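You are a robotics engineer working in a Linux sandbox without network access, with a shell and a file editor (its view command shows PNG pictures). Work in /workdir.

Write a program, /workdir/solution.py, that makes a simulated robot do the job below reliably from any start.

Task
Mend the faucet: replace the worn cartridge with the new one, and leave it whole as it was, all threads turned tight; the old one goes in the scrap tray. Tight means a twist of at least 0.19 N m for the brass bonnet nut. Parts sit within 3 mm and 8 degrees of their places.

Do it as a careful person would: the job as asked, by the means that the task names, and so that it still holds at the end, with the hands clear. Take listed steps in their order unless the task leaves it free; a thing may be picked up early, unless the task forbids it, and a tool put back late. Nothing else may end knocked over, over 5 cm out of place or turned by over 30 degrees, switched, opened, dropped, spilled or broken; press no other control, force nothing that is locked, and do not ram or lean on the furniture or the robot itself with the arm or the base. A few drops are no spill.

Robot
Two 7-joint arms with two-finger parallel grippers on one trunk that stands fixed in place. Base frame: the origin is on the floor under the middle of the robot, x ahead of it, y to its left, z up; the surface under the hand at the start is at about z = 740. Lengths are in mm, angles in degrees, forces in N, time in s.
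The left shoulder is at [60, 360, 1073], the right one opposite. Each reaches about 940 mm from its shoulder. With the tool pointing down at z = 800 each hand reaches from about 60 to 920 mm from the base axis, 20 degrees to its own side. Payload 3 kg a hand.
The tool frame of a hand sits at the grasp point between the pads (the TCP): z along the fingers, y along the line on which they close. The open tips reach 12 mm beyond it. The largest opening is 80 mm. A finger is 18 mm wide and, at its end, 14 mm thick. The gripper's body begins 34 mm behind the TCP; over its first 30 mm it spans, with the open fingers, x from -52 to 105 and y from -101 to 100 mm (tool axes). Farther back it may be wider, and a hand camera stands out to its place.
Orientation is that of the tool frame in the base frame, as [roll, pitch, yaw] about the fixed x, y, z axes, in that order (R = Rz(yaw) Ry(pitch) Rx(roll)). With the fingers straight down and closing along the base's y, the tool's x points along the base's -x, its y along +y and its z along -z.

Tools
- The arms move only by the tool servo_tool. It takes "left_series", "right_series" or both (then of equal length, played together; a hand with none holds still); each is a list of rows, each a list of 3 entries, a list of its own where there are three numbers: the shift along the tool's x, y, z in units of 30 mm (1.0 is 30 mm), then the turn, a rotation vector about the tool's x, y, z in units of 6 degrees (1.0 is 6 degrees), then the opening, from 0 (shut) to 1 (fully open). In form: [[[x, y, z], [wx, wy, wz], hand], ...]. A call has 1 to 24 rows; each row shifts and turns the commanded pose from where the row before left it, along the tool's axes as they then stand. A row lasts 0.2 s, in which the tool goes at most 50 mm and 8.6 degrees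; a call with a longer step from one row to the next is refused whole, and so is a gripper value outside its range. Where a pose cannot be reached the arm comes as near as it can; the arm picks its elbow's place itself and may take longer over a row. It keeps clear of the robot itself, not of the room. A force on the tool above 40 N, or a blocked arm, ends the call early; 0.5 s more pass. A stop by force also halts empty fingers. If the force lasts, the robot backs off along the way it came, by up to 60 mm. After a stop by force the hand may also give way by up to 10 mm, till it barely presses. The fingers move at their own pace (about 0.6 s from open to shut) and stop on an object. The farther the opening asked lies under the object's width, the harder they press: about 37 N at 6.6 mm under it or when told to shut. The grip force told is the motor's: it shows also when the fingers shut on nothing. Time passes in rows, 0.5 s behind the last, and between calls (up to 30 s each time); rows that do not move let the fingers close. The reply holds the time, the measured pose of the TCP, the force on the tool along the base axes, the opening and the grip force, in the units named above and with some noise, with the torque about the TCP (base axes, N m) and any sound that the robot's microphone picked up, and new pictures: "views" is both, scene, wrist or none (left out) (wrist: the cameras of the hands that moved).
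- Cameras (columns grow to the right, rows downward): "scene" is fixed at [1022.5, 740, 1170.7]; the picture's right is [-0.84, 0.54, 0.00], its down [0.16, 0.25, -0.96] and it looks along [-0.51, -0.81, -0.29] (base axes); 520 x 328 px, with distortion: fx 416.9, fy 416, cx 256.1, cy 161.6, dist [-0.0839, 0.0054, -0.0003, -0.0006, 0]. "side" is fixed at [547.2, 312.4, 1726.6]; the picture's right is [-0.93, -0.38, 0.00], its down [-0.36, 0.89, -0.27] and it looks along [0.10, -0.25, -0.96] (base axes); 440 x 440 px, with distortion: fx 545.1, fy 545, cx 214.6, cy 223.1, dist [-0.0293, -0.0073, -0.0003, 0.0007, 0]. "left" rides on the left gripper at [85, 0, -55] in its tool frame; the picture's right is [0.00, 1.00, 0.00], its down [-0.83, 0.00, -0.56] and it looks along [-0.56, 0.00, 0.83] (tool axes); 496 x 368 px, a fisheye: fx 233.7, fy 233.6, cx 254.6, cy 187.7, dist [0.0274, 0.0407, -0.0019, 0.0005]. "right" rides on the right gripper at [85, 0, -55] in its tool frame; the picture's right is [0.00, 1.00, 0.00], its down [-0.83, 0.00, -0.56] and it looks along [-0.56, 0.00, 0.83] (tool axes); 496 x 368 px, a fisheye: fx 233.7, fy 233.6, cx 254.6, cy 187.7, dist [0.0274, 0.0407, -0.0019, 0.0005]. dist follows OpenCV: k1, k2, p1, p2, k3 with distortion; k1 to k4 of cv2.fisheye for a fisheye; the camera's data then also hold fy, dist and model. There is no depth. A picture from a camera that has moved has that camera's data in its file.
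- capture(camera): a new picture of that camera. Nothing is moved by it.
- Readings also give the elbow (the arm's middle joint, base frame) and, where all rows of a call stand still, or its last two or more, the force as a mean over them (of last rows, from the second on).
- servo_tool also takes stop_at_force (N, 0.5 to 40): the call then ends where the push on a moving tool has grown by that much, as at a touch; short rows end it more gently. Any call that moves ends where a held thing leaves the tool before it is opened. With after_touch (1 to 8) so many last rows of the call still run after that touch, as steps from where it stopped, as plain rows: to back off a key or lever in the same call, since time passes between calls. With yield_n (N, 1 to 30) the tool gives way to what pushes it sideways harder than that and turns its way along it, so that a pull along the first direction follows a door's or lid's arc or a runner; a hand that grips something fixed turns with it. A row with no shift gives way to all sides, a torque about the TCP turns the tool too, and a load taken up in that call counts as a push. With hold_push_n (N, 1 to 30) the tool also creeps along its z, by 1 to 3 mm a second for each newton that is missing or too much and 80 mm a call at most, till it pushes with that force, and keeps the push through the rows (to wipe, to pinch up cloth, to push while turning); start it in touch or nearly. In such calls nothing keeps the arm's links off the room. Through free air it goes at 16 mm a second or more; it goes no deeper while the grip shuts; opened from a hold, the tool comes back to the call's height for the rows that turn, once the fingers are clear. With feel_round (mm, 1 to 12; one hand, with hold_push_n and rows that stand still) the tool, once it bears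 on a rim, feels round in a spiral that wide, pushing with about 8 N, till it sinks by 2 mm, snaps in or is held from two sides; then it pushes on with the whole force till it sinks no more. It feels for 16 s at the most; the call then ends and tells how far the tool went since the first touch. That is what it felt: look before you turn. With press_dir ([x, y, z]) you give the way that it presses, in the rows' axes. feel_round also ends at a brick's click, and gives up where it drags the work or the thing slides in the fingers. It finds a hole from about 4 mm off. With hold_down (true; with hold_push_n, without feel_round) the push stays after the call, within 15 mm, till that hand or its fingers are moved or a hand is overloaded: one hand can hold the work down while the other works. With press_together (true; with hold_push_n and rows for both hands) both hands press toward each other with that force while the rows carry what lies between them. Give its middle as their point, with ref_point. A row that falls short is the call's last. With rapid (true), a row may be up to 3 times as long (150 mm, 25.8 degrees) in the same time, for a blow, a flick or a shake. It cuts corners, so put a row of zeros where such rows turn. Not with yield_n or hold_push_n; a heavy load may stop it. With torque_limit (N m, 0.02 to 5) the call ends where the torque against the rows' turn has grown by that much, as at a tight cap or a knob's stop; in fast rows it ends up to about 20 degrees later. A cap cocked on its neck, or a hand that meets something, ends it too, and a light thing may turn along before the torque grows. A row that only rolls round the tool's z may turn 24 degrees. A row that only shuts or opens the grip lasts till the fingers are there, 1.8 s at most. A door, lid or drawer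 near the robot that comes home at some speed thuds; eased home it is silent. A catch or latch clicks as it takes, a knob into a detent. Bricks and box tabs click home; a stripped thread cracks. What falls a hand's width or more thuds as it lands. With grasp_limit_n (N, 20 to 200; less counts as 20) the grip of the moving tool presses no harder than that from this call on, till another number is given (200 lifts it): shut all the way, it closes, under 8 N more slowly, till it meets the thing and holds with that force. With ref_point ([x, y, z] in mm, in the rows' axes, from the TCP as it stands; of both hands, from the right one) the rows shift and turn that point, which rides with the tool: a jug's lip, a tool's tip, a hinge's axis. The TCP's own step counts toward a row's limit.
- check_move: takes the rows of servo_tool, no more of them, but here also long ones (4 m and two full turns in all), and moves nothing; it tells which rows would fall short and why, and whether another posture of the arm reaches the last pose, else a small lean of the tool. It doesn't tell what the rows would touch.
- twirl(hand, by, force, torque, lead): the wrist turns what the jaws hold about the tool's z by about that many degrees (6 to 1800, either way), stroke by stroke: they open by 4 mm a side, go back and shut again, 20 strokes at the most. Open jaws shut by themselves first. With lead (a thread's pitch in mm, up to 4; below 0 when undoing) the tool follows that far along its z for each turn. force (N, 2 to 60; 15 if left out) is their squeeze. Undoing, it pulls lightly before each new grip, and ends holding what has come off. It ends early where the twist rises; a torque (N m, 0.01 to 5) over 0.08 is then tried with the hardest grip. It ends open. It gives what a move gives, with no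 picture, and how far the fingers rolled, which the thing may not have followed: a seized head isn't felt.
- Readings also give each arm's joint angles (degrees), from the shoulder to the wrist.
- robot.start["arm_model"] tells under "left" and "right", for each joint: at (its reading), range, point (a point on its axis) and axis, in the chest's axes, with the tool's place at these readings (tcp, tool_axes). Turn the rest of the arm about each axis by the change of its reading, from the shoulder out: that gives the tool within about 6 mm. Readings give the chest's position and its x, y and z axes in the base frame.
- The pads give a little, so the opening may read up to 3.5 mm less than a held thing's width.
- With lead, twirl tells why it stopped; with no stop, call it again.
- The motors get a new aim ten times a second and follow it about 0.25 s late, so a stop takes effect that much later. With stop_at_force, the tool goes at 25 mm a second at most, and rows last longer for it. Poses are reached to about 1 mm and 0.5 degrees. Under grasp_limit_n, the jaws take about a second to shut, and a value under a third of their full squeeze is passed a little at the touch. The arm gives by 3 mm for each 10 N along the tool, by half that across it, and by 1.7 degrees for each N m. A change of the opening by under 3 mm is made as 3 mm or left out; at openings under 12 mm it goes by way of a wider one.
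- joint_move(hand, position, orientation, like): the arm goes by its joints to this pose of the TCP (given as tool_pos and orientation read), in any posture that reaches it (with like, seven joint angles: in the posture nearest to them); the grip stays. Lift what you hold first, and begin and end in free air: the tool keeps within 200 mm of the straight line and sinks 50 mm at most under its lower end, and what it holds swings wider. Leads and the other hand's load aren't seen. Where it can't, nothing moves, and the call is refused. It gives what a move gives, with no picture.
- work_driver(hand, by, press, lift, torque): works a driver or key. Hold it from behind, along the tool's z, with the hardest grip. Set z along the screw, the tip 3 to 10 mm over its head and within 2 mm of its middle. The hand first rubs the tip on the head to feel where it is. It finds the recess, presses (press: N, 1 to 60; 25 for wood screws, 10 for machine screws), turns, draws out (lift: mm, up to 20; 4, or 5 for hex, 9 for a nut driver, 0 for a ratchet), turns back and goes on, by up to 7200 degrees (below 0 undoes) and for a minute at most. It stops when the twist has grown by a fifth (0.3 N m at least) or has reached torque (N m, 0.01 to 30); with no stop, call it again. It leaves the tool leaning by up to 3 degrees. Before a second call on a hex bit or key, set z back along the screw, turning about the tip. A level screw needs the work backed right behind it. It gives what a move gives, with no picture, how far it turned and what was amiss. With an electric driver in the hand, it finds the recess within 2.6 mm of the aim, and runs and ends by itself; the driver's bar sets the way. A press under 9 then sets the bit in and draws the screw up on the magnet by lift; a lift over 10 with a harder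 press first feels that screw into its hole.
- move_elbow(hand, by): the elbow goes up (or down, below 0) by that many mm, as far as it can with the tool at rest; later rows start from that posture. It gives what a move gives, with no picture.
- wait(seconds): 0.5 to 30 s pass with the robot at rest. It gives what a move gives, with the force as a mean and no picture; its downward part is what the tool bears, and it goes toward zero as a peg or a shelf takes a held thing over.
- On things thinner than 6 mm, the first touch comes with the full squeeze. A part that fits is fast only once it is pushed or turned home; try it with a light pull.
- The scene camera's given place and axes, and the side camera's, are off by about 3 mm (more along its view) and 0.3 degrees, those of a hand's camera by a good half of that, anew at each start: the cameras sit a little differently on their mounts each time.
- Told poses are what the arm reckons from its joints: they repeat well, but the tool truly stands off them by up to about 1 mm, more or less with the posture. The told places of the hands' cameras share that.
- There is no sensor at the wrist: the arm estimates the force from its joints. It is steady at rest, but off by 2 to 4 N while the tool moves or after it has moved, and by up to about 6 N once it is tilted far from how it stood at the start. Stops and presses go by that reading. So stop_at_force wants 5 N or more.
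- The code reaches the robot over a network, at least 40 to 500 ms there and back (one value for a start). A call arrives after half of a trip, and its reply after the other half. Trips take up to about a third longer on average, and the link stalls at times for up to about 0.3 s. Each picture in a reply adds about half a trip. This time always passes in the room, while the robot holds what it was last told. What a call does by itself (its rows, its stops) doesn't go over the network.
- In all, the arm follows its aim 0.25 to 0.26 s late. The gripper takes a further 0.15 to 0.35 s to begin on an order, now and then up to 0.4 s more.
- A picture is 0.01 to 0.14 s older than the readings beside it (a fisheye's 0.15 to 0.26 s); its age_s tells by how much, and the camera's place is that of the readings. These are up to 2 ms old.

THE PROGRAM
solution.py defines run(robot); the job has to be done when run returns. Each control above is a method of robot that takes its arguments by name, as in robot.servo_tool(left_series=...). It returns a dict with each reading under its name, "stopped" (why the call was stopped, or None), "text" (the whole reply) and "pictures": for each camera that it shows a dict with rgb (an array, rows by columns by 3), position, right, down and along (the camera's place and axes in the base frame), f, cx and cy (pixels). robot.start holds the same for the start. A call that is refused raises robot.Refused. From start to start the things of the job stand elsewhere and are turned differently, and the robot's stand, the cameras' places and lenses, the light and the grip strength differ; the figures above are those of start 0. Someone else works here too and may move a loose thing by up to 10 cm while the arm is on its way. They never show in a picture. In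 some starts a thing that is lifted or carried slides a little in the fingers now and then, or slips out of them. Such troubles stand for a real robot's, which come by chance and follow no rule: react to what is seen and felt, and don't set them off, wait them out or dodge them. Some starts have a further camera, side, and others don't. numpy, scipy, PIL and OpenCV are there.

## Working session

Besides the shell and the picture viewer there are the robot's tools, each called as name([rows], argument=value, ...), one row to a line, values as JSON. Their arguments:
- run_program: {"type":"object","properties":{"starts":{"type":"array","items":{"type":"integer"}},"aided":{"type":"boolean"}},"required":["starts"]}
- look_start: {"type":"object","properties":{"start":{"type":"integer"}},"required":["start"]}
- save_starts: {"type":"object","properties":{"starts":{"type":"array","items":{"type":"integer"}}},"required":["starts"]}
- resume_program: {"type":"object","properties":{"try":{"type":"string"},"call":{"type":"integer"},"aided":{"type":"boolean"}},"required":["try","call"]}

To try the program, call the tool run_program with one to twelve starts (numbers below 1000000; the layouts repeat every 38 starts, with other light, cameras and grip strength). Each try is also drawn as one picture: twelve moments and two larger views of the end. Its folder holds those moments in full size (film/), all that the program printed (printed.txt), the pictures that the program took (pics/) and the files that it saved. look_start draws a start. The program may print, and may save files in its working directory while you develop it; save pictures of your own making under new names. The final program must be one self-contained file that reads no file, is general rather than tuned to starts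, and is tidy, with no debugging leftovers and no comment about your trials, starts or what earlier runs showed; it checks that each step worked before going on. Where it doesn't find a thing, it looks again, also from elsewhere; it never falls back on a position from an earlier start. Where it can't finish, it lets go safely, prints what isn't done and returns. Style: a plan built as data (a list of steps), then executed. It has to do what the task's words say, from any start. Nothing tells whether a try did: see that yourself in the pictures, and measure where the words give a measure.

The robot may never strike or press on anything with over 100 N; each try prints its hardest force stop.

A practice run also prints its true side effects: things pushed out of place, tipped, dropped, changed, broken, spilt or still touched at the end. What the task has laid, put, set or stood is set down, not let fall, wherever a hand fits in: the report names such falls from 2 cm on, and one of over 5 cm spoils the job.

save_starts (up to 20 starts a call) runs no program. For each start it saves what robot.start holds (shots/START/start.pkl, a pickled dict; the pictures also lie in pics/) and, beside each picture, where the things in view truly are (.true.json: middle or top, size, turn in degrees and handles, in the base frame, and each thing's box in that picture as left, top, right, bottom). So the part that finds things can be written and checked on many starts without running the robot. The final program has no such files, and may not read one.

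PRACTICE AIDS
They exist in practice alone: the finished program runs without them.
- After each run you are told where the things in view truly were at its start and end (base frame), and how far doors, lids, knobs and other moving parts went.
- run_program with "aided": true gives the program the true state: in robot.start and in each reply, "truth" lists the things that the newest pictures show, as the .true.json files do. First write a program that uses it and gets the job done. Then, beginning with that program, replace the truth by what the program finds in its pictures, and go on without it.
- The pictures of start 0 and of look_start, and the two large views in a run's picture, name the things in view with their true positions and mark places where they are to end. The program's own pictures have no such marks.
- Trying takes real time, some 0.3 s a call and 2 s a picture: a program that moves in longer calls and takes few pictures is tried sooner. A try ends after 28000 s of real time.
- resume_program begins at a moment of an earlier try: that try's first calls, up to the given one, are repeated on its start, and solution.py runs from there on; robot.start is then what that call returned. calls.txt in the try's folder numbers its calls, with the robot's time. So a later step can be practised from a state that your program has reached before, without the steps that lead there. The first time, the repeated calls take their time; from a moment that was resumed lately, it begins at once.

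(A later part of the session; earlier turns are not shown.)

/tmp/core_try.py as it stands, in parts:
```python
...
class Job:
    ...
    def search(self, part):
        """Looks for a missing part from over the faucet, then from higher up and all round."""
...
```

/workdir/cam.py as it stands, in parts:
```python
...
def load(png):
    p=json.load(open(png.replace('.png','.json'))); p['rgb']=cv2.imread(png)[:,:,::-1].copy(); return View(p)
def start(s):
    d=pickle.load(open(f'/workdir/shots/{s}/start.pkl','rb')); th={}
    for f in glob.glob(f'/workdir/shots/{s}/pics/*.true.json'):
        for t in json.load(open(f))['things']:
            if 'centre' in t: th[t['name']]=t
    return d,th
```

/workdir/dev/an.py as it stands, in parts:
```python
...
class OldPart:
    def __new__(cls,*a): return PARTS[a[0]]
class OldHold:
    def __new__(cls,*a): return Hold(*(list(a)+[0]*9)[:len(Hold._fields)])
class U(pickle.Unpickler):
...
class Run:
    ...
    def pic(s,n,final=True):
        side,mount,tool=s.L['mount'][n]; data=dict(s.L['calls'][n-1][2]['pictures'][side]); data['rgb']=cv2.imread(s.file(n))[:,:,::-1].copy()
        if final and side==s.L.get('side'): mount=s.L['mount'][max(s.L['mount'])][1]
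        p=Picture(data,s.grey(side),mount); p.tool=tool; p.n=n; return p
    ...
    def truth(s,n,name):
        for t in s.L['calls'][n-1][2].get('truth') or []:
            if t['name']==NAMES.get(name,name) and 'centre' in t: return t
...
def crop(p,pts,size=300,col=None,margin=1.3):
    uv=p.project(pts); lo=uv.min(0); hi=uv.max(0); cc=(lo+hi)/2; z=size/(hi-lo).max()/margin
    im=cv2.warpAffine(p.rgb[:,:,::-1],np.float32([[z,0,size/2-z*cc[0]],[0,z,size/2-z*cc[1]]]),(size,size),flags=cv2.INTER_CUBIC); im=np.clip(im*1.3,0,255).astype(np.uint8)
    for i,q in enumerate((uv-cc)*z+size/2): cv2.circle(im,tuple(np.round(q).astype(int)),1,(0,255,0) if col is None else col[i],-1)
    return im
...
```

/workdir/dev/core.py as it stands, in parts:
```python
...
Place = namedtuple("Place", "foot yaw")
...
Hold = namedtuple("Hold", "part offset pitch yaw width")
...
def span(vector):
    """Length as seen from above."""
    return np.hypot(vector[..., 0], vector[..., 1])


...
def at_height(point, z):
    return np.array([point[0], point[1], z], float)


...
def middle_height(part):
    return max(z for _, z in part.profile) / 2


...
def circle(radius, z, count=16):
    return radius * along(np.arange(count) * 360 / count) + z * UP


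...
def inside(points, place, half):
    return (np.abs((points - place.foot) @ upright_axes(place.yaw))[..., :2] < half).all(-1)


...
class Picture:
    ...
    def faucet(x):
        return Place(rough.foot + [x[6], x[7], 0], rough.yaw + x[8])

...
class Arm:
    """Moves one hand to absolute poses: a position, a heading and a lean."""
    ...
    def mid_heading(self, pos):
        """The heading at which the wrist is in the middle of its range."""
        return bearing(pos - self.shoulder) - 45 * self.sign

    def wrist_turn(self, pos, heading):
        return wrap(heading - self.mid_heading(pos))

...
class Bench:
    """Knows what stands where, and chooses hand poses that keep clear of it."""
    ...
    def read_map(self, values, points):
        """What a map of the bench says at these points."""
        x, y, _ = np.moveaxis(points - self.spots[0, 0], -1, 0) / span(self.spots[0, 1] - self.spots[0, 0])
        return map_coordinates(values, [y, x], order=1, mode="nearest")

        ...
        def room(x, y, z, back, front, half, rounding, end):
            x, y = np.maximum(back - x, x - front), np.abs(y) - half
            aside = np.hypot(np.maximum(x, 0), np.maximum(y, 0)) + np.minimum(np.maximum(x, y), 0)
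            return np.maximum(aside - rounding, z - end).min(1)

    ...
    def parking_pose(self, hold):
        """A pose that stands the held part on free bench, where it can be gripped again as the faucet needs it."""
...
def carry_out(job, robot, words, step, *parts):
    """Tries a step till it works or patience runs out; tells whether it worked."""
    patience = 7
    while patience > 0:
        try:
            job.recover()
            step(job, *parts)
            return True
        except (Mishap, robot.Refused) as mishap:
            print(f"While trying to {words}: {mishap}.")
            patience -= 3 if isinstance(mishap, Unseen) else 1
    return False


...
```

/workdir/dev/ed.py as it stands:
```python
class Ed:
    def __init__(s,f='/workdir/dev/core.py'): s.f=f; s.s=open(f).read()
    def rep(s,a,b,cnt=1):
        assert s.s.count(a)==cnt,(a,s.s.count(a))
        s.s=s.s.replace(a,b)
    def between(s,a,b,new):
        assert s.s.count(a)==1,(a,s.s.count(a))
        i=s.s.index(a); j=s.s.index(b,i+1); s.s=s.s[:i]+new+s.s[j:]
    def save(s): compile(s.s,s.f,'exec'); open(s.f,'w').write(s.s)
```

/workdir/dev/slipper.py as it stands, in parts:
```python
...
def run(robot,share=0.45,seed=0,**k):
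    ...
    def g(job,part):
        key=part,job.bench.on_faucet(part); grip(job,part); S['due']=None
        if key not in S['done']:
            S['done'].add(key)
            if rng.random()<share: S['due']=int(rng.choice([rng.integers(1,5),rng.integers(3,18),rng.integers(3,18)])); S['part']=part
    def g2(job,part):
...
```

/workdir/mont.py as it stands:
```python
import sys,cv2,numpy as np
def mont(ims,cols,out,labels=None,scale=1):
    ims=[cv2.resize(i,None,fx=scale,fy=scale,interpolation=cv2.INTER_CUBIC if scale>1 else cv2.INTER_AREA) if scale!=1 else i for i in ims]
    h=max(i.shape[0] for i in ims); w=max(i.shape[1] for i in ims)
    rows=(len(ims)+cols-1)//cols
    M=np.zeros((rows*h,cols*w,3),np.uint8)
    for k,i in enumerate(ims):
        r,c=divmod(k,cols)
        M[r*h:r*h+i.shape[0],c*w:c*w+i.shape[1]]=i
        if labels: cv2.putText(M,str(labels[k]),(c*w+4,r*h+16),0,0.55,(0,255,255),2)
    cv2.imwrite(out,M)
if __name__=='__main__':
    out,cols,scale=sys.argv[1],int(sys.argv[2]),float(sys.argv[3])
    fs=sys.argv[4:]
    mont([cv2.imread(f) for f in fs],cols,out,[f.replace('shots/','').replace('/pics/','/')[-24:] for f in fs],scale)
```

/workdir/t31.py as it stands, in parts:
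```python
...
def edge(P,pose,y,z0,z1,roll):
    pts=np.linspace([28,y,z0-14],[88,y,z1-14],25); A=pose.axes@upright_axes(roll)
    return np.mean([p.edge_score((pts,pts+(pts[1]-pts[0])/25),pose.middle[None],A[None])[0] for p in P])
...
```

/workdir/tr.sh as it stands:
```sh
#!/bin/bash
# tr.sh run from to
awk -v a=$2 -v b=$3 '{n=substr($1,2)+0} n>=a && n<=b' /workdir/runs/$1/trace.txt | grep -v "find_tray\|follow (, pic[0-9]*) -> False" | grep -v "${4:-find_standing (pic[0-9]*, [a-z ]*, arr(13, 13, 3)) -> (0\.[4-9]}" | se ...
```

```bash
cd /workdir; cat > t65.py <<'EOF'
"""Where the four parts would be parked on logged benches."""
import sys,glob,re,pickle,copy; sys.path.insert(0,'dev')
import numpy as np
import core as C
from an import U
P={p.name:p for p in vars(C).values() if isinstance(p,C.Part)}
def benches():
    seen=set()
    for f in sorted(glob.glob('runs/0[567]*/log.pkl'),reverse=True):
        try: L=U(open(f,'rb')).load()
        except Exception as e: continue
        st=int(re.search(r'start(\d+)',f).group(1))
        sn=[s for s in L['snaps'] if s[1]=='take off the lever']
        if not sn or 'inland' not in sn[0][2]['bench'] or 'base' in L or st%38 in seen: continue
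        S=sn[0][2]; seen.add(st%38)
        arm=C.Arm.__new__(C.Arm); vars(arm).update(S['arm']); b=C.Bench.__new__(C.Bench); vars(b).update(S['bench'],arm=arm); b.places={P[k]:v for k,v in b.places.items()}; b.failed=[]
        if b.spots.ndim==2: n=int(len(b.spots)**.5+.5); b.spots=b.spots.reshape(n,n,3); b.room=b.room.reshape(n,n); b.inland=b.inland.reshape(n,n)
        yield st,b
def park(b):
    out=[]; arm=b.arm
    for part in (C.LEVER,C.DOME,C.NUT,C.RING):
        foot,yaw=b.places.pop(part); turns=arm.wrist_turn(foot,yaw+np.arange(0,360,part.jaw_step)); arm.heading=arm.mid_heading(foot)+turns[np.abs(turns).argmin()]
        hold=C.Hold(part,-part.grip*C.UP,0.,yaw-arm.heading,part.width); tcp,h,l=b.parking_pose(hold); b.places[part]=C.Place(C.at_height(tcp,740),h+hold.yaw)
        out.append((b.read_map(b.inland,tcp[None])[0],b.read_map(b.room,tcp[None])[0],C.span(tcp-foot)))
    return np.array(out)
if __name__=='__main__':
    def variant(w):
        def free_spots(self, part, radius):
            away = C.span(self.spots - self.faucet.foot)
            apart = np.min([C.span(self.spots - place.foot) for place in self.places.values()], 0, initial=90)
            merit = 7 * np.sqrt(np.clip(self.room - radius, 0, 40)) + apart / 2 - away / 12
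            merit += np.minimum(self.inland, 160) / 3 * w[part.name]
            free = (self.room > radius + 10) & (away > 100) & (away < 300) & ~C.inside(self.spots, self.tray, C.TRAY_HALF)
            return self.spots[free], merit[free]
        C.Bench.free_spots=free_spots
    B=list(benches()); print(len(B))
    for w in ((0,1,1,1),(1,1,1,1)):
        variant(dict(zip(('lever','dome','nut','ring'),w)))
        R=np.array([park(copy.deepcopy(b)) for st,b in B]); print(w,'inland mean',R[:,:,0].mean(0).round(),'p20',np.percentile(R[:,:,0],20,0).round(),'room',R[:,:,1].mean(0).round(),R[:,:,1].min(0).round(),'away',R[:,:,2].mean(0).round(),flush=True)
EOF
time python3 t65.py
```

```text
36
(0, 1, 1, 1) inland mean [ 80. 119. 102. 100.] p20 [63. 80. 63. 59.] room [74. 68. 60. 50.] [42. 53. 38. 29.] away [164. 154. 181. 206.]
(1, 1, 1, 1) inland mean [101. 112.  96. 100.] p20 [80. 80. 66. 55.] room [76. 69. 61. 49.] [42. 53. 38. 28.] away [170. 142. 193. 193.]
real	3m3.626s
user	2m51.176s
sys	0m11.921s
```

```bash
cd /workdir; cat > e1.py <<'EOF'
import sys; sys.path.insert(0,'dev')
from ed import Ed
e=Ed()
e.between('''    def free_spots(self, part, radius):''','''        free = (self.room > radius + 10)''','''    def free_spots(self, radius):
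        """Spots near the faucet with that much free bench round them, and their merit, which falls near its edge."""
        away = span(self.spots - self.faucet.foot)
        apart = np.min([span(self.spots - place.foot) for place in self.places.values()], 0, initial=90)
        merit = 7 * np.sqrt(np.clip(self.room - radius, 0, 40)) + np.minimum(self.inland, 160) / 3
        merit += apart / 2 - away / 12
''')
e.rep('self.free_spots(part, part.radius)','self.free_spots(part.radius)')
e.rep('self.free_spots(part, middle_height(part) + 5)','self.free_spots(middle_height(part) + 5)')
e.save()
EOF
python3 e1.py; cp dev/core.py dev/core_v11b.py; grep -l "left the tool\|slipped" runs/*/printed.txt | wc -l; for f in $(grep -l "left the tool\|slipped" runs/0[4-7]*/printed.txt); do echo "$f: $(grep -h 'left the tool\|slipped' $f | sed 's/While trying to //; s/the arm was stopped (stopped in //; s/(left hand).*//; s/(right hand).*//' | tr '\n' '|' | cut -c1-150) => $(tail -1 $f | cut -c1-30)"; done
```

```text
34
runs/040_start25/printed.txt: [300] push the dome back on: the dome slipped out of the jaws.| => [782] Not done: push the dome 
runs/040_start6/printed.txt: [201] put the nut back: row 4 | => [320] The faucet is mended.
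runs/048_start9/printed.txt: [65]   mishap row 4 | => [170] The faucet is mended.
runs/051_start40/printed.txt: [104] unscrew the nut: row 3 |[127] unscrew the nut: row 6 |[152] unscrew the nut: row 8 | => [220] Not done: unscrew the nu
runs/051_start73/printed.txt: [163] push in the new cartridge: row 5 | => [368] The faucet is mended.
runs/051_start75/printed.txt: [294] push the lever back on: row 5 | => [333] The faucet is mended.
runs/054_start76/printed.txt: [165] push in the new cartridge: row 4 | => [360] The faucet is mended.
runs/059_start99/printed.txt: [34] take off the lever: row 2 | => [476] Not done: take off the l
runs/060_start99/printed.txt: [34] take off the lever: row 2 | => [395] The faucet is mended.
runs/061_start128/printed.txt: take off the lever: row 6 | => The faucet is mended.
runs/061_start129/printed.txt: take off the dome: row 3 | => The faucet is mended.
runs/062_start135/printed.txt: take off the ring: row 23 |put the ring back: row 4 | => The faucet is mended.
runs/062_start136/printed.txt: push in the new cartridge: row 3 | => The faucet is mended.
runs/062_start141/printed.txt: take off the dome: row 12 | => The faucet is mended.
runs/065_start16/printed.txt: [257] put the nut back: row 7 | => [295] Not done: put the nut ba
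runs/065_start5/printed.txt: [104] unscrew the nut: row 3 | => [376] The faucet is mended.
runs/066_start11/printed.txt: [56] take off the dome: row 13 | => [889] Not done: take off the d
runs/066_start16/printed.txt: [423] push the lever back on: row 4 | => [1073] Not done: push the leve
runs/067_start10/printed.txt: [173] push in the new cartridge: the new cartridge slipped out of the jaws.| => [390] The faucet is mended.
runs/067_start2/printed.txt: [134] take off the ring: row 22 | => [356] The faucet is mended.
runs/067_start3/printed.txt: [403] push the lever back on: row 4 | => [442] The faucet is mended.
runs/068_start144/printed.txt: take off the ring: the ring slipped out of the jaws.|take off the ring: row 19 | => Not done: take off the ring; p
runs/068_start150/printed.txt: take off the lever: row 2 | => Not done: take off the lever; 
runs/068_start152/printed.txt: push the lever back on: row 4 |push the lever back on: row 5 | => Not done: push the lever back 
runs/068_start153/printed.txt: unscrew the nut: row 20 | => The faucet is mended.
runs/068_start155/printed.txt: push in the new cartridge: row 4 | => The faucet is mended.
runs/069_start6/printed.txt: [51] take off the dome: row 3 | => [363] Not done: unscrew the nu
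runs/070_start10/printed.txt: [49] gave up dome row 3 | => [77] The faucet is mended.
```

```bash
cd /workdir; sed -i 's/rng.choice(\[rng.integers(1,5),rng.integers(3,18),rng.integers(3,18)\])/rng.choice([rng.integers(0,5),rng.integers(0,5),rng.integers(3,18)])/' dev/slipper.py; cat > solution.py <<'EOF'
import sys; sys.path.insert(0,'/workdir/dev')
import slipper
def run(robot): slipper.run(robot,share=0.35,seed=1)
EOF
```

```text
(no output)
```

run_program(starts=[1,3,9,17,18,20,22,24], aided=true)

```text
start 1: the program ran to its end; ended at 727 s after 392 calls; force stops 0; side effects: mixer worn was dropped, not set down; picture: runs/073_start1/film.png
truly, at the start (base frame, mm): new cartridge middle [675.0, -82.0, 777.0], turned 163.0 degrees; faucet lever middle [780.0, -70.0, 879.0], turned -90.0 degrees; chrome dome middle [780.0, -105.0, 834.0], turned -90.0 degrees; scrap tray top [734.0, 60.0, 744.0], turned -58.0 degrees; blue liner tile middle [650.0, 204.0, 748.0], turned 0.0 degrees; green tile middle [614.0, 267.0, 745.0], turned -90.0 degrees; patterned tile middle [693.0, 267.0, 745.0], turned 90.0 degrees; scrap tray middle [734.0, 60.0, 752.0], turned -58.0 degrees; green tile middle [614.0, 346.0, 745.0], turned -90.0 degrees; blue liner tile middle [785.0, 204.0, 748.0], turned 0.0 degrees; patterned tile middle [693.0, 346.0, 745.0], turned -90.0 degrees; long white tile middle [798.0, 267.0, 745.0], turned 0.0 degrees; long white tile middle [798.0, 346.0, 745.0], turned 0.0 degrees
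truly, at the end (base frame, mm): new cartridge middle [782.0, -105.0, 839.0], turned -90.0 degrees; faucet lever middle [780.0, -70.0, 879.0], turned -90.0 degrees; chrome dome middle [780.0, -105.0, 834.0], turned -3.0 degrees; worn cartridge middle [726.0, 59.0, 781.0], turned -142.0 degrees; scrap tray top [734.0, 60.0, 744.0], turned -58.0 degrees; scrap tray middle [734.0, 60.0, 752.0], turned -58.0 degrees; faucet leaflet middle [1082.0, -47.0, 873.0], turned -104.0 degrees; blue liner tile middle [785.0, 204.0, 748.0], turned 0.0 degrees
[54] SLIP dome [ 780. -106.  936.] inland 206 thuds 0
[63]   rests 0 mm off, tilt 0 z 835
[159] SLIP worn cartridge [727.  54. 934.] inland 180 thuds 1
[168]   rests 5 mm off, tilt 0 z 781
[392] The faucet is mended.

start 3: the program ran to its end; ended at 803 s after 430 calls; force stops 0; side effects: none; picture: runs/073_start3/film.png
truly, at the start (base frame, mm): new cartridge middle [597.0, -114.0, 777.0], turned -143.0 degrees; faucet lever middle [644.0, 36.0, 879.0], turned -135.0 degrees; chrome dome middle [619.0, 11.0, 834.0], turned -135.0 degrees; scrap tray top [670.0, 180.0, 744.0], turned -136.0 degrees; scrap tray middle [670.0, 180.0, 752.0], turned -136.0 degrees; blue liner tile middle [745.0, 321.0, 748.0], turned -45.0 degrees; green tile middle [764.0, 391.0, 745.0], turned -135.0 degrees; patterned tile middle [820.0, 335.0, 745.0], turned 45.0 degrees; blue liner tile middle [841.0, 226.0, 748.0], turned -45.0 degrees; green tile middle [820.0, 447.0, 745.0], turned -135.0 degrees; long white tile middle [894.0, 261.0, 745.0], turned -45.0 degrees; patterned tile middle [876.0, 391.0, 745.0], turned -135.0 degrees; faucet leaflet middle [861.0, -160.0, 873.0], turned -144.0 degrees
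truly, at the end (base frame, mm): new cartridge middle [621.0, 9.0, 839.0], turned -135.0 degrees; faucet lever middle [644.0, 35.0, 879.0], turned -135.0 degrees; chrome dome middle [619.0, 11.0, 834.0], turned 21.0 degrees; worn cartridge middle [671.0, 179.0, 781.0], turned -150.0 degrees; scrap tray top [670.0, 180.0, 744.0], turned -136.0 degrees; scrap tray middle [670.0, 180.0, 752.0], turned -136.0 degrees; faucet leaflet middle [861.0, -160.0, 873.0], turned -144.0 degrees; blue liner tile middle [841.0, 226.0, 748.0], turned -45.0 degrees
[36] SLIP lever [593.  23. 935.] inland 194 thuds 1
[53]   rests 113 mm off, tilt 89 z 763
[89] SLIP dome [534. 106. 935.] inland 104 thuds 0
[98]   rests 12 mm off, tilt 89 z 767
[112] take off the dome: something is in the way of the hand.
[196] SLIP ring [726. 275. 934.] inland 121 thuds 1
[205]   rests 22 mm off, tilt 0 z 744
[391] push the lever back on: the arm was stopped (stopped in row 4 (left hand): the held thing left the tool).
[430] The faucet is mended.

start 9: the program ran to its end; ended at 2300 s after 1164 calls; force stops 0; side effects: mixer ring on the floor; picture: runs/073_start9/film.png
truly, at the start (base frame, mm): new cartridge middle [510.0, -20.0, 777.0], turned -27.0 degrees; faucet lever middle [644.0, -35.0, 879.0], turned -135.0 degrees; chrome dome middle [619.0, -60.0, 834.0], turned -135.0 degrees; scrap tray top [717.0, 122.0, 744.0], turned -132.0 degrees; blue liner tile middle [745.0, 250.0, 748.0], turned -45.0 degrees; scrap tray middle [717.0, 122.0, 752.0], turned -132.0 degrees; green tile middle [764.0, 320.0, 745.0], turned -135.0 degrees; patterned tile middle [820.0, 264.0, 745.0], turned 45.0 degrees; green tile middle [820.0, 376.0, 745.0], turned -135.0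 degrees; blue liner tile middle [841.0, 155.0, 748.0], turned -45.0 degrees
truly, at the end (base frame, mm): new cartridge middle [510.0, -20.0, 777.0], turned -27.0 degrees; faucet lever middle [529.0, -145.0, 760.0], turned -83.0 degrees; brass bonnet nut middle [415.0, -48.0, 761.0], turned 5.0 degrees; chrome dome middle [546.0, 72.0, 764.0], turned -164.0 degrees; worn cartridge middle [620.0, -61.0, 839.0], turned -135.0 degrees; scrap tray top [730.0, 116.0, 744.0], turned -127.0 degrees; blue liner tile middle [841.0, 155.0, 748.0], turned -45.0 degrees; scrap tray middle [730.0, 116.0, 752.0], turned -127.0 degrees; blue liner tile middle [745.0, 250.0, 748.0], turned -45.0 degrees; patterned tile middle [820.0, 264.0, 745.0], turned 45.0 degrees; long white tile middle [894.0, 190.0, 745.0], turned -45.0 degrees; green tile middle [764.0, 320.0, 745.0], turned -135.0 degrees; patterned tile middle [876.0, 320.0, 745.0], turned -135.0 degrees; long white tile middle [950.0, 246.0, 745.0], turned -45.0 degrees; green tile middle [820.0, 376.0, 745.0], turned -135.0 degrees; faucet leaflet middle [927.0, -182.0, 873.0], turned -147.0 degrees
[36] SLIP lever [592.  -1. 935.] inland 175 thuds 1
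[53]   rests 119 mm off, tilt 174 z 755
[105] take off the lever: the arm was stopped (out of reach).
[136] SLIP dome [618. -60. 934.] inland 208 thuds 0
[145]   rests 0 mm off, tilt 0 z 835
[223] SLIP ring [630.  78. 936.] inland 146 thuds 3
[352]   rests 95 mm off, tilt 95 z 754
[487] take off the ring: there is no room for the hand with the ring.
[615] take off the ring: there is no room for the hand with the ring.
[751] take off the ring: there is no room for the hand with the ring.
[892] take off the ring: something is in the way of the hand.
[1028] take off the ring: something is in the way of the hand.
[1162] take off the ring: something is in the way of the hand.
[1164] Not done: take off the ring; put the worn cartridge in the tray; push in the new cartridge; put the ring back; put the n

start 17: the program ran to its end; ended at 1476 s after 600 calls; force stops 0; side effects: none; picture: runs/073_start17/film.png
truly, at the start (base frame, mm): new cartridge middle [690.0, -110.0, 777.0], turned -105.0 degrees; faucet lever middle [780.0, 30.0, 879.0], turned -90.0 degrees; chrome dome middle [780.0, -5.0, 834.0], turned -90.0 degrees; scrap tray top [664.0, 90.0, 744.0], turned -74.0 degrees; blue liner tile middle [650.0, 304.0, 748.0], turned 0.0 degrees; green tile middle [614.0, 367.0, 745.0], turned -90.0 degrees; patterned tile middle [693.0, 367.0, 745.0], turned 90.0 degrees; green tile middle [614.0, 446.0, 745.0], turned -90.0 degrees; scrap tray middle [664.0, 90.0, 752.0], turned -74.0 degrees; patterned tile middle [693.0, 446.0, 745.0], turned -90.0 degrees; blue liner tile middle [785.0, 304.0, 748.0], turned 0.0 degrees; long white tile middle [798.0, 367.0, 745.0], turned 0.0 degrees
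truly, at the end (base frame, mm): new cartridge middle [664.0, 92.0, 781.0], turned -10.0 degrees; limit ring middle [599.0, -162.0, 744.0], turned -120.0 degrees; faucet lever middle [629.0, 213.0, 760.0], turned 172.0 degrees; brass bonnet nut middle [768.0, -149.0, 761.0], turned 51.0 degrees; chrome dome middle [618.0, -37.0, 764.0], turned 8.0 degrees; worn cartridge middle [819.0, -137.0, 756.0], turned -177.0 degrees; scrap tray top [661.0, 96.0, 744.0], turned -72.0 degrees; faucet leaflet middle [985.0, 93.0, 873.0], turned -92.0 degrees; scrap tray middle [661.0, 96.0, 752.0], turned -72.0 degrees
[36] SLIP lever [612. -54. 934.] inland 65 thuds 1
[133]   rests 130 mm off, tilt 88 z 762
[169] SLIP dome [738. -17. 935.] inland 192 thuds 0
[186]   rests 120 mm off, tilt 178 z 763
[224] take off the dome: the arm was stopped (stopped in row 6 (right hand): the held thing left the tool).
[352] SLIP worn cartridge [710.  51. 934.] inland 167 thuds 1
[369]   rests 79 mm off, tilt 90 z 756
[402]   FALSE [819.0, -137.0, 756.0] [ 708. -142.  757.]
[416] put the worn cartridge in the tray: something is in the way of the hand.
[426] put the worn cartridge in the tray: something is in the way of the hand.
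[436] put the worn cartridge in the tray: something is in the way of the hand.
[467]   FALSE [819.0, -137.0, 756.0] [ 589. -100.  777.]
[503] push in the new cartridge: the new cartridge is not where it should be.
[551] push in the new cartridge: the new cartridge is not to be seen.
[599] push in the new cartridge: the new cartridge is not to be seen.
[600] Not done: push in the new cartridge; put the ring back; put the nut back; tighten the nut; push the dome back on; push t

start 18: the program ran to its end; ended at 4732 s after 1075 calls; force stops 0; side effects: none; picture: runs/073_start18/film.png
truly, at the start (base frame, mm): new cartridge middle [469.0, 5.0, 777.0], turned 62.0 degrees; faucet lever middle [714.0, 36.0, 879.0], turned -135.0 degrees; chrome dome middle [689.0, 11.0, 834.0], turned -135.0 degrees; scrap tray top [701.0, 250.0, 744.0], turned -129.0 degrees; scrap tray middle [701.0, 250.0, 752.0], turned -129.0 degrees; blue liner tile middle [816.0, 321.0, 748.0], turned -45.0 degrees; green tile middle [835.0, 391.0, 745.0], turned -135.0 degrees; patterned tile middle [891.0, 335.0, 745.0], turned 45.0 degrees; blue liner tile middle [911.0, 226.0, 748.0], turned -45.0 degrees
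truly, at the end (base frame, mm): new cartridge middle [469.0, 5.0, 777.0], turned 62.0 degrees; faucet lever middle [593.0, 143.0, 760.0], turned -135.0 degrees; brass bonnet nut middle [689.0, 11.0, 833.0], turned -135.0 degrees; chrome dome middle [675.0, -9.0, 866.0], turned -132.0 degrees; worn cartridge middle [691.0, 9.0, 839.0], turned -135.0 degrees; scrap tray top [701.0, 250.0, 744.0], turned -129.0 degrees; faucet leaflet middle [902.0, -114.0, 873.0], turned -131.0 degrees; scrap tray middle [701.0, 250.0, 752.0], turned -129.0 degrees; blue liner tile middle [911.0, 226.0, 748.0], turned -45.0 degrees; blue liner tile middle [816.0, 321.0, 748.0], turned -45.0 degrees; long white tile middle [965.0, 261.0, 745.0], turned -45.0 degrees
[73] SLIP dome [679. -11. 935.] inland 181 thuds 0
[234]   rests 193 mm off, tilt 89 z 769
[234]   FALSE [675.0, -9.0, 866.0] [ 734. -196.  769.]
[234] take off the dome: there is no room for the hand with the dome.
[402]   FALSE [675.0, -9.0, 866.0] [ 734. -196.  771.]
[402] take off the dome: there is no room for the hand with the dome.
[570]   FALSE [675.0, -9.0, 866.0] [ 734. -197.  769.]
[570] take off the dome: there is no room for the hand with the dome.
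[738]   FALSE [675.0, -9.0, 866.0] [ 734. -196.  769.]
[738] take off the dome: there is no room for the hand with the dome.
[906]   FALSE [675.0, -9.0, 866.0] [ 735. -196.  769.]
[906] take off the dome: there is no room for the hand with the dome.
[1074]   FALSE [675.0, -9.0, 866.0] [ 734. -196.  771.]
[1074] take off the dome: there is no room for the hand with the dome.
[1075] Not done: take off the dome; unscrew the nut; take off the ring; put the worn cartridge in the tray; push in the new car

start 20: the program ran to its end; ended at 1389 s after 567 calls; force stops 0; side effects: none; picture: runs/073_start20/film.png
truly, at the start (base frame, mm): new cartridge middle [750.0, 11.0, 777.0], turned 42.0 degrees; faucet lever middle [780.0, -70.0, 879.0], turned -90.0 degrees; chrome dome middle [780.0, -105.0, 834.0], turned -90.0 degrees; scrap tray top [638.0, 17.0, 744.0], turned -55.0 degrees; blue liner tile middle [650.0, 204.0, 748.0], turned 0.0 degrees; green tile middle [614.0, 267.0, 745.0], turned -90.0 degrees; patterned tile middle [693.0, 267.0, 745.0], turned 90.0 degrees; scrap tray middle [638.0, 17.0, 752.0], turned -55.0 degrees; green tile middle [614.0, 346.0, 745.0], turned -90.0 degrees; blue liner tile middle [785.0, 204.0, 748.0], turned 0.0 degrees; patterned tile middle [693.0, 346.0, 745.0], turned -90.0 degrees; long white tile middle [798.0, 267.0, 745.0], turned 0.0 degrees; long white tile middle [798.0, 346.0, 745.0], turned 0.0 degrees
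truly, at the end (base frame, mm): new cartridge middle [782.0, -105.0, 839.0], turned -90.0 degrees; faucet lever middle [780.0, -70.0, 879.0], turned -90.0 degrees; chrome dome middle [780.0, -105.0, 834.0], turned -90.0 degrees; worn cartridge middle [641.0, 17.0, 781.0], turned -120.0 degrees; scrap tray top [638.0, 17.0, 744.0], turned -55.0 degrees; scrap tray middle [638.0, 17.0, 752.0], turned -55.0 degrees; faucet leaflet middle [1086.0, -11.0, 873.0], turned -85.0 degrees; blue liner tile middle [785.0, 204.0, 748.0], turned 0.0 degrees
[123] SLIP ring [ 744. -120.  935.] inland 192 thuds 0
[132]   rests 40 mm off, tilt 21 z 850
[168] SLIP worn cartridge [ 780. -106.  935.] inland 206 thuds 0
[177]   rests 11 mm off, tilt 25 z 848
[225] SLIP worn cartridge [ 698. -164.  902.] inland 147 thuds 0
[355]   rests 1 mm off, tilt 0 z 777
[403] SLIP new cartridge [724. -21. 935.] inland 178 thuds 1
[412]   rests 17 mm off, tilt 0 z 777
[567] The faucet is mended.

start 22: the program ran to its end; ended at 743 s after 420 calls; force stops 0; side effects: none; picture: runs/073_start22/film.png
truly, at the start (base frame, mm): new cartridge middle [455.0, -47.0, 777.0], turned 11.0 degrees; faucet lever middle [608.0, 0.0, 879.0], turned -135.0 degrees; chrome dome middle [583.0, -25.0, 834.0], turned -135.0 degrees; scrap tray top [631.0, 186.0, 744.0], turned -118.0 degrees; scrap tray middle [631.0, 186.0, 752.0], turned -118.0 degrees; blue liner tile middle [710.0, 286.0, 748.0], turned -45.0 degrees; green tile middle [729.0, 356.0, 745.0], turned -135.0 degrees
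truly, at the end (base frame, mm): new cartridge middle [585.0, -26.0, 839.0], turned -135.0 degrees; faucet lever middle [609.0, 0.0, 879.0], turned -135.0 degrees; chrome dome middle [583.0, -25.0, 834.0], turned -135.0 degrees; worn cartridge middle [632.0, 183.0, 781.0], turned -150.0 degrees; scrap tray top [631.0, 186.0, 744.0], turned -118.0 degrees; scrap tray middle [631.0, 186.0, 752.0], turned -118.0 degrees; faucet leaflet middle [883.0, -106.0, 873.0], turned -123.0 degrees; blue liner tile middle [805.0, 190.0, 748.0], turned -45.0 degrees
[105] SLIP nut [584. -25. 935.] inland 208 thuds 0
[114]   rests 0 mm off, tilt 0 z 837
[143] SLIP ring [691.  68. 935.] inland 241 thuds 1
[160]   rests 130 mm off, tilt 0 z 743
[235] SLIP nut [ 680. -133.  936.] inland 199 thuds 1
[244]   rests 30 mm off, tilt 88 z 764
[420] The faucet is mended.

start 24: the program ran to its end; ended at 784 s after 423 calls; force stops 0; side effects: none; picture: runs/073_start24/film.png
truly, at the start (base frame, mm): new cartridge middle [627.0, -86.0, 777.0], turned 8.0 degrees; faucet lever middle [644.0, 36.0, 879.0], turned -135.0 degrees; chrome dome middle [619.0, 11.0, 834.0], turned -135.0 degrees; scrap tray top [582.0, 153.0, 744.0], turned -112.0 degrees; scrap tray middle [582.0, 153.0, 752.0], turned -112.0 degrees
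truly, at the end (base frame, mm): new cartridge middle [620.0, 9.0, 839.0], turned -136.0 degrees; faucet lever middle [644.0, 35.0, 879.0], turned -136.0 degrees; chrome dome middle [619.0, 11.0, 834.0], turned -91.0 degrees; worn cartridge middle [583.0, 151.0, 781.0], turned -150.0 degrees; scrap tray top [582.0, 153.0, 744.0], turned -112.0 degrees; scrap tray middle [582.0, 153.0, 752.0], turned -112.0 degrees; faucet leaflet middle [921.0, -50.0, 873.0], turned -130.0 degrees; blue liner tile middle [841.0, 226.0, 748.0], turned -45.0 degrees
[54] SLIP dome [619.  11. 935.] inland 204 thuds 0
[63]   rests 0 mm off, tilt 0 z 835
[124] SLIP nut [569. -41. 935.] inland 132 thuds 0
[141]   rests 62 mm off, tilt 32 z 853
[176] SLIP ring [560. -73. 935.] inland 104 thuds 1
[185]   rests 27 mm off, tilt 1 z 743
[220] SLIP new cartridge [626. -88. 935.] inland 139 thuds 1
[229]   rests 8 mm off, tilt 0 z 777
[288] SLIP nut [619.  10. 936.] inland 203 thuds 0
[297]   rests 0 mm off, tilt 0 z 837
[423] The faucet is mended.
```

```bash
cd /workdir; cat > t66.py <<'EOF'
import sys,time; sys.path.insert(0,'dev')
from an import *
def four(run,after,name,half=60,size=380,k=4):
    R=Run(run); ns=[n for n in sorted(R.L['mount']) if n>after][:k]; pics=[R.pic(n) for n in ns]
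    t=[x for x in (R.truth(m,name) for m in ns) if x]; print(run,ns,t[:1],R.L['bench']['faucet']); return R,pics,t and np.array(t[0]['centre'],float)
def strip(pics,c,half=60,size=380): return np.hstack([crop(p,c+np.vstack([circle(half,-20,4),circle(half,20,4)]),size) for p in pics])
if __name__=='__main__':
    R,pics,c=four('073_start18',73,'dome'); a=strip(pics,c,50)
    R,pics,c=four('073_start24',124,'nut'); b=strip(pics,c,50)
    R,pics,c=four('073_start9',343,'ring'); d=strip(pics,np.array([700,140,754.]) if not len(c) else c,70)
    cv2.imwrite('view/c1.png',np.vstack([a,b,d]))
EOF
python3 t66.py; grep -n "TRUTH ring\|lying_grasp\|PRINT" runs/073_start9/trace.txt | sed -n 5,60p | cut -c1-230 | awk '!s[substr($0,index($0,"]"))]++' | head -30
```

```text
073_start18 [76, 78, 80, 82] [{'name': 'chrome dome', 'centre': [675.0, -9.0, 866.0], 'size': [55.0, 55.0, 48.0], 'yaw': -132.0, 'tilt': 47, 'foot_top_z': [828.0, 904.0]}] Place(foot=array([689.03,  10.7 ,   0.  ]), yaw=np.float64(44.99416965811813))
073_start24 [127, 129, 131, 133] [{'name': 'brass bonnet nut', 'centre': [612.0, 4.0, 854.0], 'size': [48.0, 48.0, 42.0], 'yaw': 32.0, 'tilt': 31, 'foot_top_z': [821.0, 886.0]}] Place(foot=array([618.99,  10.24,   0.  ]), yaw=np.float64(44.623466085431154))
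073_start9 [344, 346, 348, 350] [] Place(foot=array([618.84, -59.99,   0.  ]), yaw=np.float64(45.07752572125466))
115:[94] lying_grasp (, lever, Pose([558.41 109.68 763.33] tilt91 top>-16 x[ 0.28  0.96 -0.03])) -> (([551.54 111.75 766.36], -192.00, 16), Catch(lever,[7.71 0.6  0.94],up[ 0.96  0.07 -0.26],lean-46,h18.3,w46.7)) 2.4s
131:[105] PRINT While trying to take off the lever: the arm was stopped (out of reach).
172:[136] PRINT SLIP dome [618. -60. 934.] inland 208 thuds 0
173:[136] PRINT While trying to take off the dome: slip.
184:[145] PRINT   rests 0 mm off, tilt 0 z 835
305:[223] PRINT SLIP ring [630.  78. 936.] inland 146 thuds 3
306:[223] PRINT While trying to take off the ring: slip.
407:[352] PRINT   rests 95 mm off, tilt 95 z 754
410:[352] lying_grasp (, ring, Pose([690.18 152.92 754.32] tilt95 top>-37 x[ 0.02 -0.13  0.99])) -> (([687.49 154.93 757.26], -36.00, 24), Catch(ring,[-1.87 -0.05  4.05],up[-0.87 -0.02  0.49],lean30,h19.5,w34.1)) 2.0s
519:[487] PRINT While trying to take off the ring: there is no room for the hand with the ring.
837:[887] lying_grasp (, ring, Pose([786.64 113.59 747.32] tilt89 top>-31 x[0.04 0.08 1.  ])) -> (([789.38 112.12 758.32], -198.00, 4), Catch(ring,[-2.28 -0.54 11.19],up[ 0.97  0.23 -0.08],lean-50,h22.6,w35.9)) 0.9s
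843:[892] PRINT While trying to take off the ring: something is in the way of the hand.
944:[1022] lying_grasp (, ring, Pose([695.95 146.8  754.57] tilt95 top>-36 x[-0.06 -0.22  0.97])) -> (([700.49 143.47 760.55], -36.00, -28), Catch(ring,[2.16 0.02 7.92],up[-0.92 -0.01 -0.39],lean30,h21.5,w34.1)) 1.2s
1055:[1158] lying_grasp (, ring, Pose([765.33 163.12 753.31] tilt99 top>-128 x[-0.45  0.18  0.88])) -> (([766.75 164.97 756.64], 54.00, -4), Catch(ring,[2.09 0.06 3.48],up[0.97 0.03 0.22],lean-46,h17.4,w34.3)) 1.4s
1063:[1164] PRINT Not done: take off the ring; put the worn cartridge in the tray; push in the new cartridge; put the ring back; put the nut back; tighten the nut; push the dome back on; push the lever back on; take the hand away.
```

View /workdir/view/c1.png

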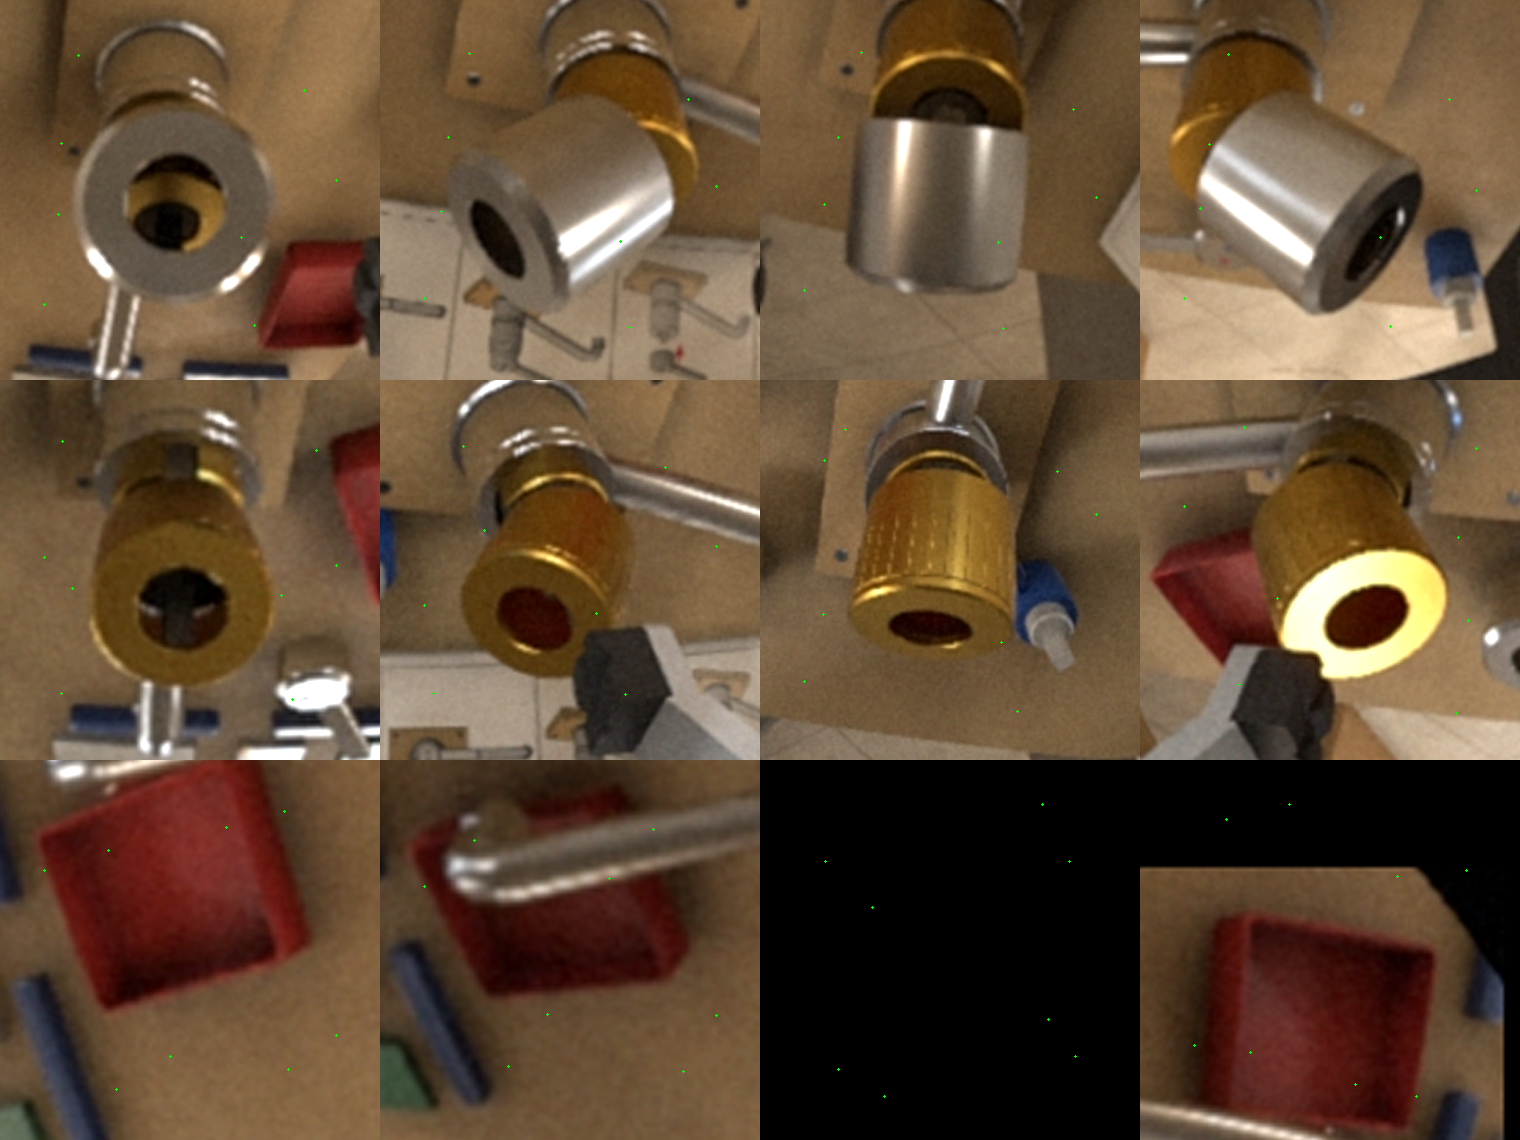

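```bash
cd /workdir; ./tr.sh 073_start17 350 470 | grep -v "   mv" | cut -c1-250 | head -60; cat > t67.py <<'EOF'
from t66 import *
R,pics,c=four('073_start17',393,'worn cartridge'); a=strip(pics,np.array([730,-130,760.]),110)
cv2.imwrite('view/c1.png',a)
for n in sorted(R.L['mount']):
    if 345<n<470: print(n,[ (t['centre'],t.get('tilt')) if t else None for t in (R.truth(n,'new cartridge'),R.truth(n,'worn cartridge'))])
EOF
python3 t67.py | awk '!s[substr($0,index($0,"["))]++'
```

```text
[350] > set_down (, )
[350] best_pose (, worn cartridge, 12) -> ([664.  90. 808.], 80.00, 0.00)
[352] PRINT SLIP worn cartridge [710.  51. 934.] inland 167 thuds 1
[352] PRINT While trying to put the worn cartridge in the tray: slip.
[353] > stand_up (, worn cartridge)
[353] > locate (, worn cartridge)
[361] TRUTH worn cartridge [648.0, 4.0, 756.0] tilt 90
[361] find_lying ((pic355, pic357, pic359, pic361), worn cartridge, (0, 180, 90, 109)) -> (0.38, Pose([647.71   3.04 757.16] tilt90 top>-27 x[-0.    0.02  1.  ])) 9.9s
[361] find_lying ((pic355, pic357, pic359, pic361), worn cartridge, (0, 15, 30, 45)) -> (0.16, Pose([779.97 -14.25 850.96] tilt15 top>-86 x[-0.25  0.93  0.25])) 2.4s
[369] TRUTH worn cartridge [648.0, 4.0, 756.0] tilt 90
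[369] find_lying ((pic363, pic365, pic367, pic369), worn cartridge, (0, 180, 90, 109)) -> (0.39, Pose([647.57   3.01 756.93] tilt90 top>-27 x[-0.01 -0.03  1.  ])) 2.5s
[369] PRINT   rests 79 mm off, tilt 90 z 756
[369] > tip (, worn cartridge, Pose([647.57   3.01 756.93] tilt90 top>-27 x[-0.01 -0.03  1.  ]))
[369] best_pose (, worn cartridge, 10) -> ([647.57   3.01 767.93], 60.00, 0) 0.9s
[369] lying_grasp (, worn cartridge, Pose([647.57   3.01 756.93] tilt90 top>-27 x[-0.01 -0.03  1.  ])) -> (([647.57   3.01 767.93], 60.00, 0), Catch(worn cartridge,[ 0.  0. 11.],up[-0.05 -1.    0.01],
[373] > let_down ()
[374] best_pose (, worn cartridge, 20) -> ([ 599.46 -100.4   768.1 ], -60.00, 6.00)
[376] find_standing (pic376, new cartridge) -> (0.22, [ 693.78 -115.43  740.  ])
[376] find_standing (pic376, new cartridge) -> (0.22, [ 693.83 -115.49  740.  ])
[376] follow (, pic376) -> True
[376] best_pose (, worn cartridge, 20) -> ([ 814.88 -137.4   768.1 ], -0.00, 6.00)
[385] > locate (, worn cartridge)
[394] TRUTH worn cartridge [819.0, -137.0, 756.0] tilt 90
[394] find_lying ((pic388, pic390, pic392, pic394), worn cartridge, (0, 180, 90, 109)) -> (0.49, Pose([ 708.53 -141.67  757.61] tilt89 top>-63 x[0.19 0.11 0.98])) 10.3s
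[402] TRUTH worn cartridge [819.0, -137.0, 756.0] tilt 90
[402] find_lying ((pic396, pic398, pic400, pic402), worn cartridge, (0, 180, 90, 109)) -> (0.55, Pose([ 708.28 -141.96  757.14] tilt89 top>-63 x[-0.26 -0.12  0.96])) 2.3s
[402] PRINT   FALSE [819.0, -137.0, 756.0] [ 708. -142.  757.]
[402] > tip (, worn cartridge, Pose([ 708.28 -141.96  757.14] tilt89 top>-63 x[-0.26 -0.12  0.96]))
[402] best_pose (, worn cartridge, 10) -> ([ 706.47 -137.68  763.61], 126.00, 20) 0.8s
[402] lying_grasp (, worn cartridge, Pose([ 708.28 -141.96  757.14] tilt89 top>-63 x[-0.26 -0.12  0.96])) -> (([ 706.47 -137.68  763.61], 126.00, 20), Catch(worn cartridge,[6.46 1.06 4.53],up[ 0.92  0
[407] > let_down ()
[409]    check_move None every row is in reach
[409] best_pose (, worn cartridge, 20) -> ([ 592.66 -100.34  777.46], 180.00, -56.00)
[412] find_standing (pic412, new cartridge) -> (0.00, None)
[412] find_standing (pic412, new cartridge) -> (0.19, [643.16 -58.09 740.  ])
[412] find_standing (pic412, lever) -> (0.33, [596.16 219.13 740.  ])
[412] find_standing (pic412, dome) -> (0.09, [612.04 -55.18 740.  ])
[412] find_standing (pic412, dome) -> (0.23, [633.13 -96.27 740.  ])
[412] find_standing (pic412, ring) -> (0.00, None)
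[412] find_standing (pic412, ring) -> (0.00, None)
[416] PRINT While trying to put the worn cartridge in the tray: something is in the way of the hand.
[416] > let_down ()
[419]    check_move None every row is in reach
[419] best_pose (, worn cartridge, 20) -> ([ 592.66 -100.34  777.46], 180.00, -56.00)
[422] find_standing (pic422, new cartridge) -> (0.00, None)
[422] find_standing (pic422, new cartridge) -> (0.18, [644.   -56.98 740.  ])
[422] find_standing (pic422, lever) -> (0.38, [595.8  219.56 740.  ])
[422] find_standing (pic422, dome) -> (0.13, [613.9  -47.38 740.  ])
[422] find_standing (pic422, dome) -> (0.23, [632.76 -97.49 740.  ])
[422] find_standing (pic422, ring) -> (0.00, None)
[422] find_standing (pic422, ring) -> (0.00, None)
[426] PRINT While trying to put the worn cartridge in the tray: something is in the way of the hand.
[426] > let_down ()
[429]    check_move None every row is in reach
[429] best_pose (, worn cartridge, 20) -> ([ 592.66 -100.34  777.46], 180.00, -56.00)
[432] find_standing (pic432, new cartridge) -> (0.00, None)
[432] find_standing (pic432, new cartridge) -> (0.21, [642.06 -59.95 740.  ])
[432] find_standing (pic432, lever) -> (0.35, [595.75 219.61 740.  ])
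[432] find_standing (pic432, dome) -> (0.14, [615.51 -44.71 740.  ])
[432] find_standing (pic432, dome) -> (0.25, [631.18 -98.13 740.  ]) 0.5s
073_start17 [394, 396, 398, 400] [{'name': 'worn cartridge', 'centre': [819.0, -137.0, 756.0], 'size': [35.0, 38.0, 74.0], 'yaw': -177.0, 'tilt': 90, 'foot_top_z': [730.0, 782.0]}] Place(foot=array([780.03,  -5.4 ,   0.  ]), yaw=np.float64(89.7388327044557))
355 [([709.0, -141.0, 756.0], 90), ([648.0, 4.0, 756.0], 90)]
376 [([709.0, -141.0, 756.0], 90), ([591.0, -88.0, 924.0], 89)]
378 [([709.0, -141.0, 756.0], 90), ([799.0, -138.0, 925.0], 90)]
388 [([709.0, -141.0, 756.0], 90), ([819.0, -137.0, 756.0], 90)]
412 [([601.0, -99.0, 935.0], 12), ([819.0, -137.0, 756.0], 90)]
422 [([601.0, -100.0, 935.0], 12), ([819.0, -137.0, 756.0], 90)]
432 [([600.0, -99.0, 936.0], 12), ([819.0, -137.0, 756.0], 90)]
453 [([590.0, -99.0, 777.0], 0), ([819.0, -137.0, 756.0], 90)]
457 [([590.0, -99.0, 777.0], 0), None]
```

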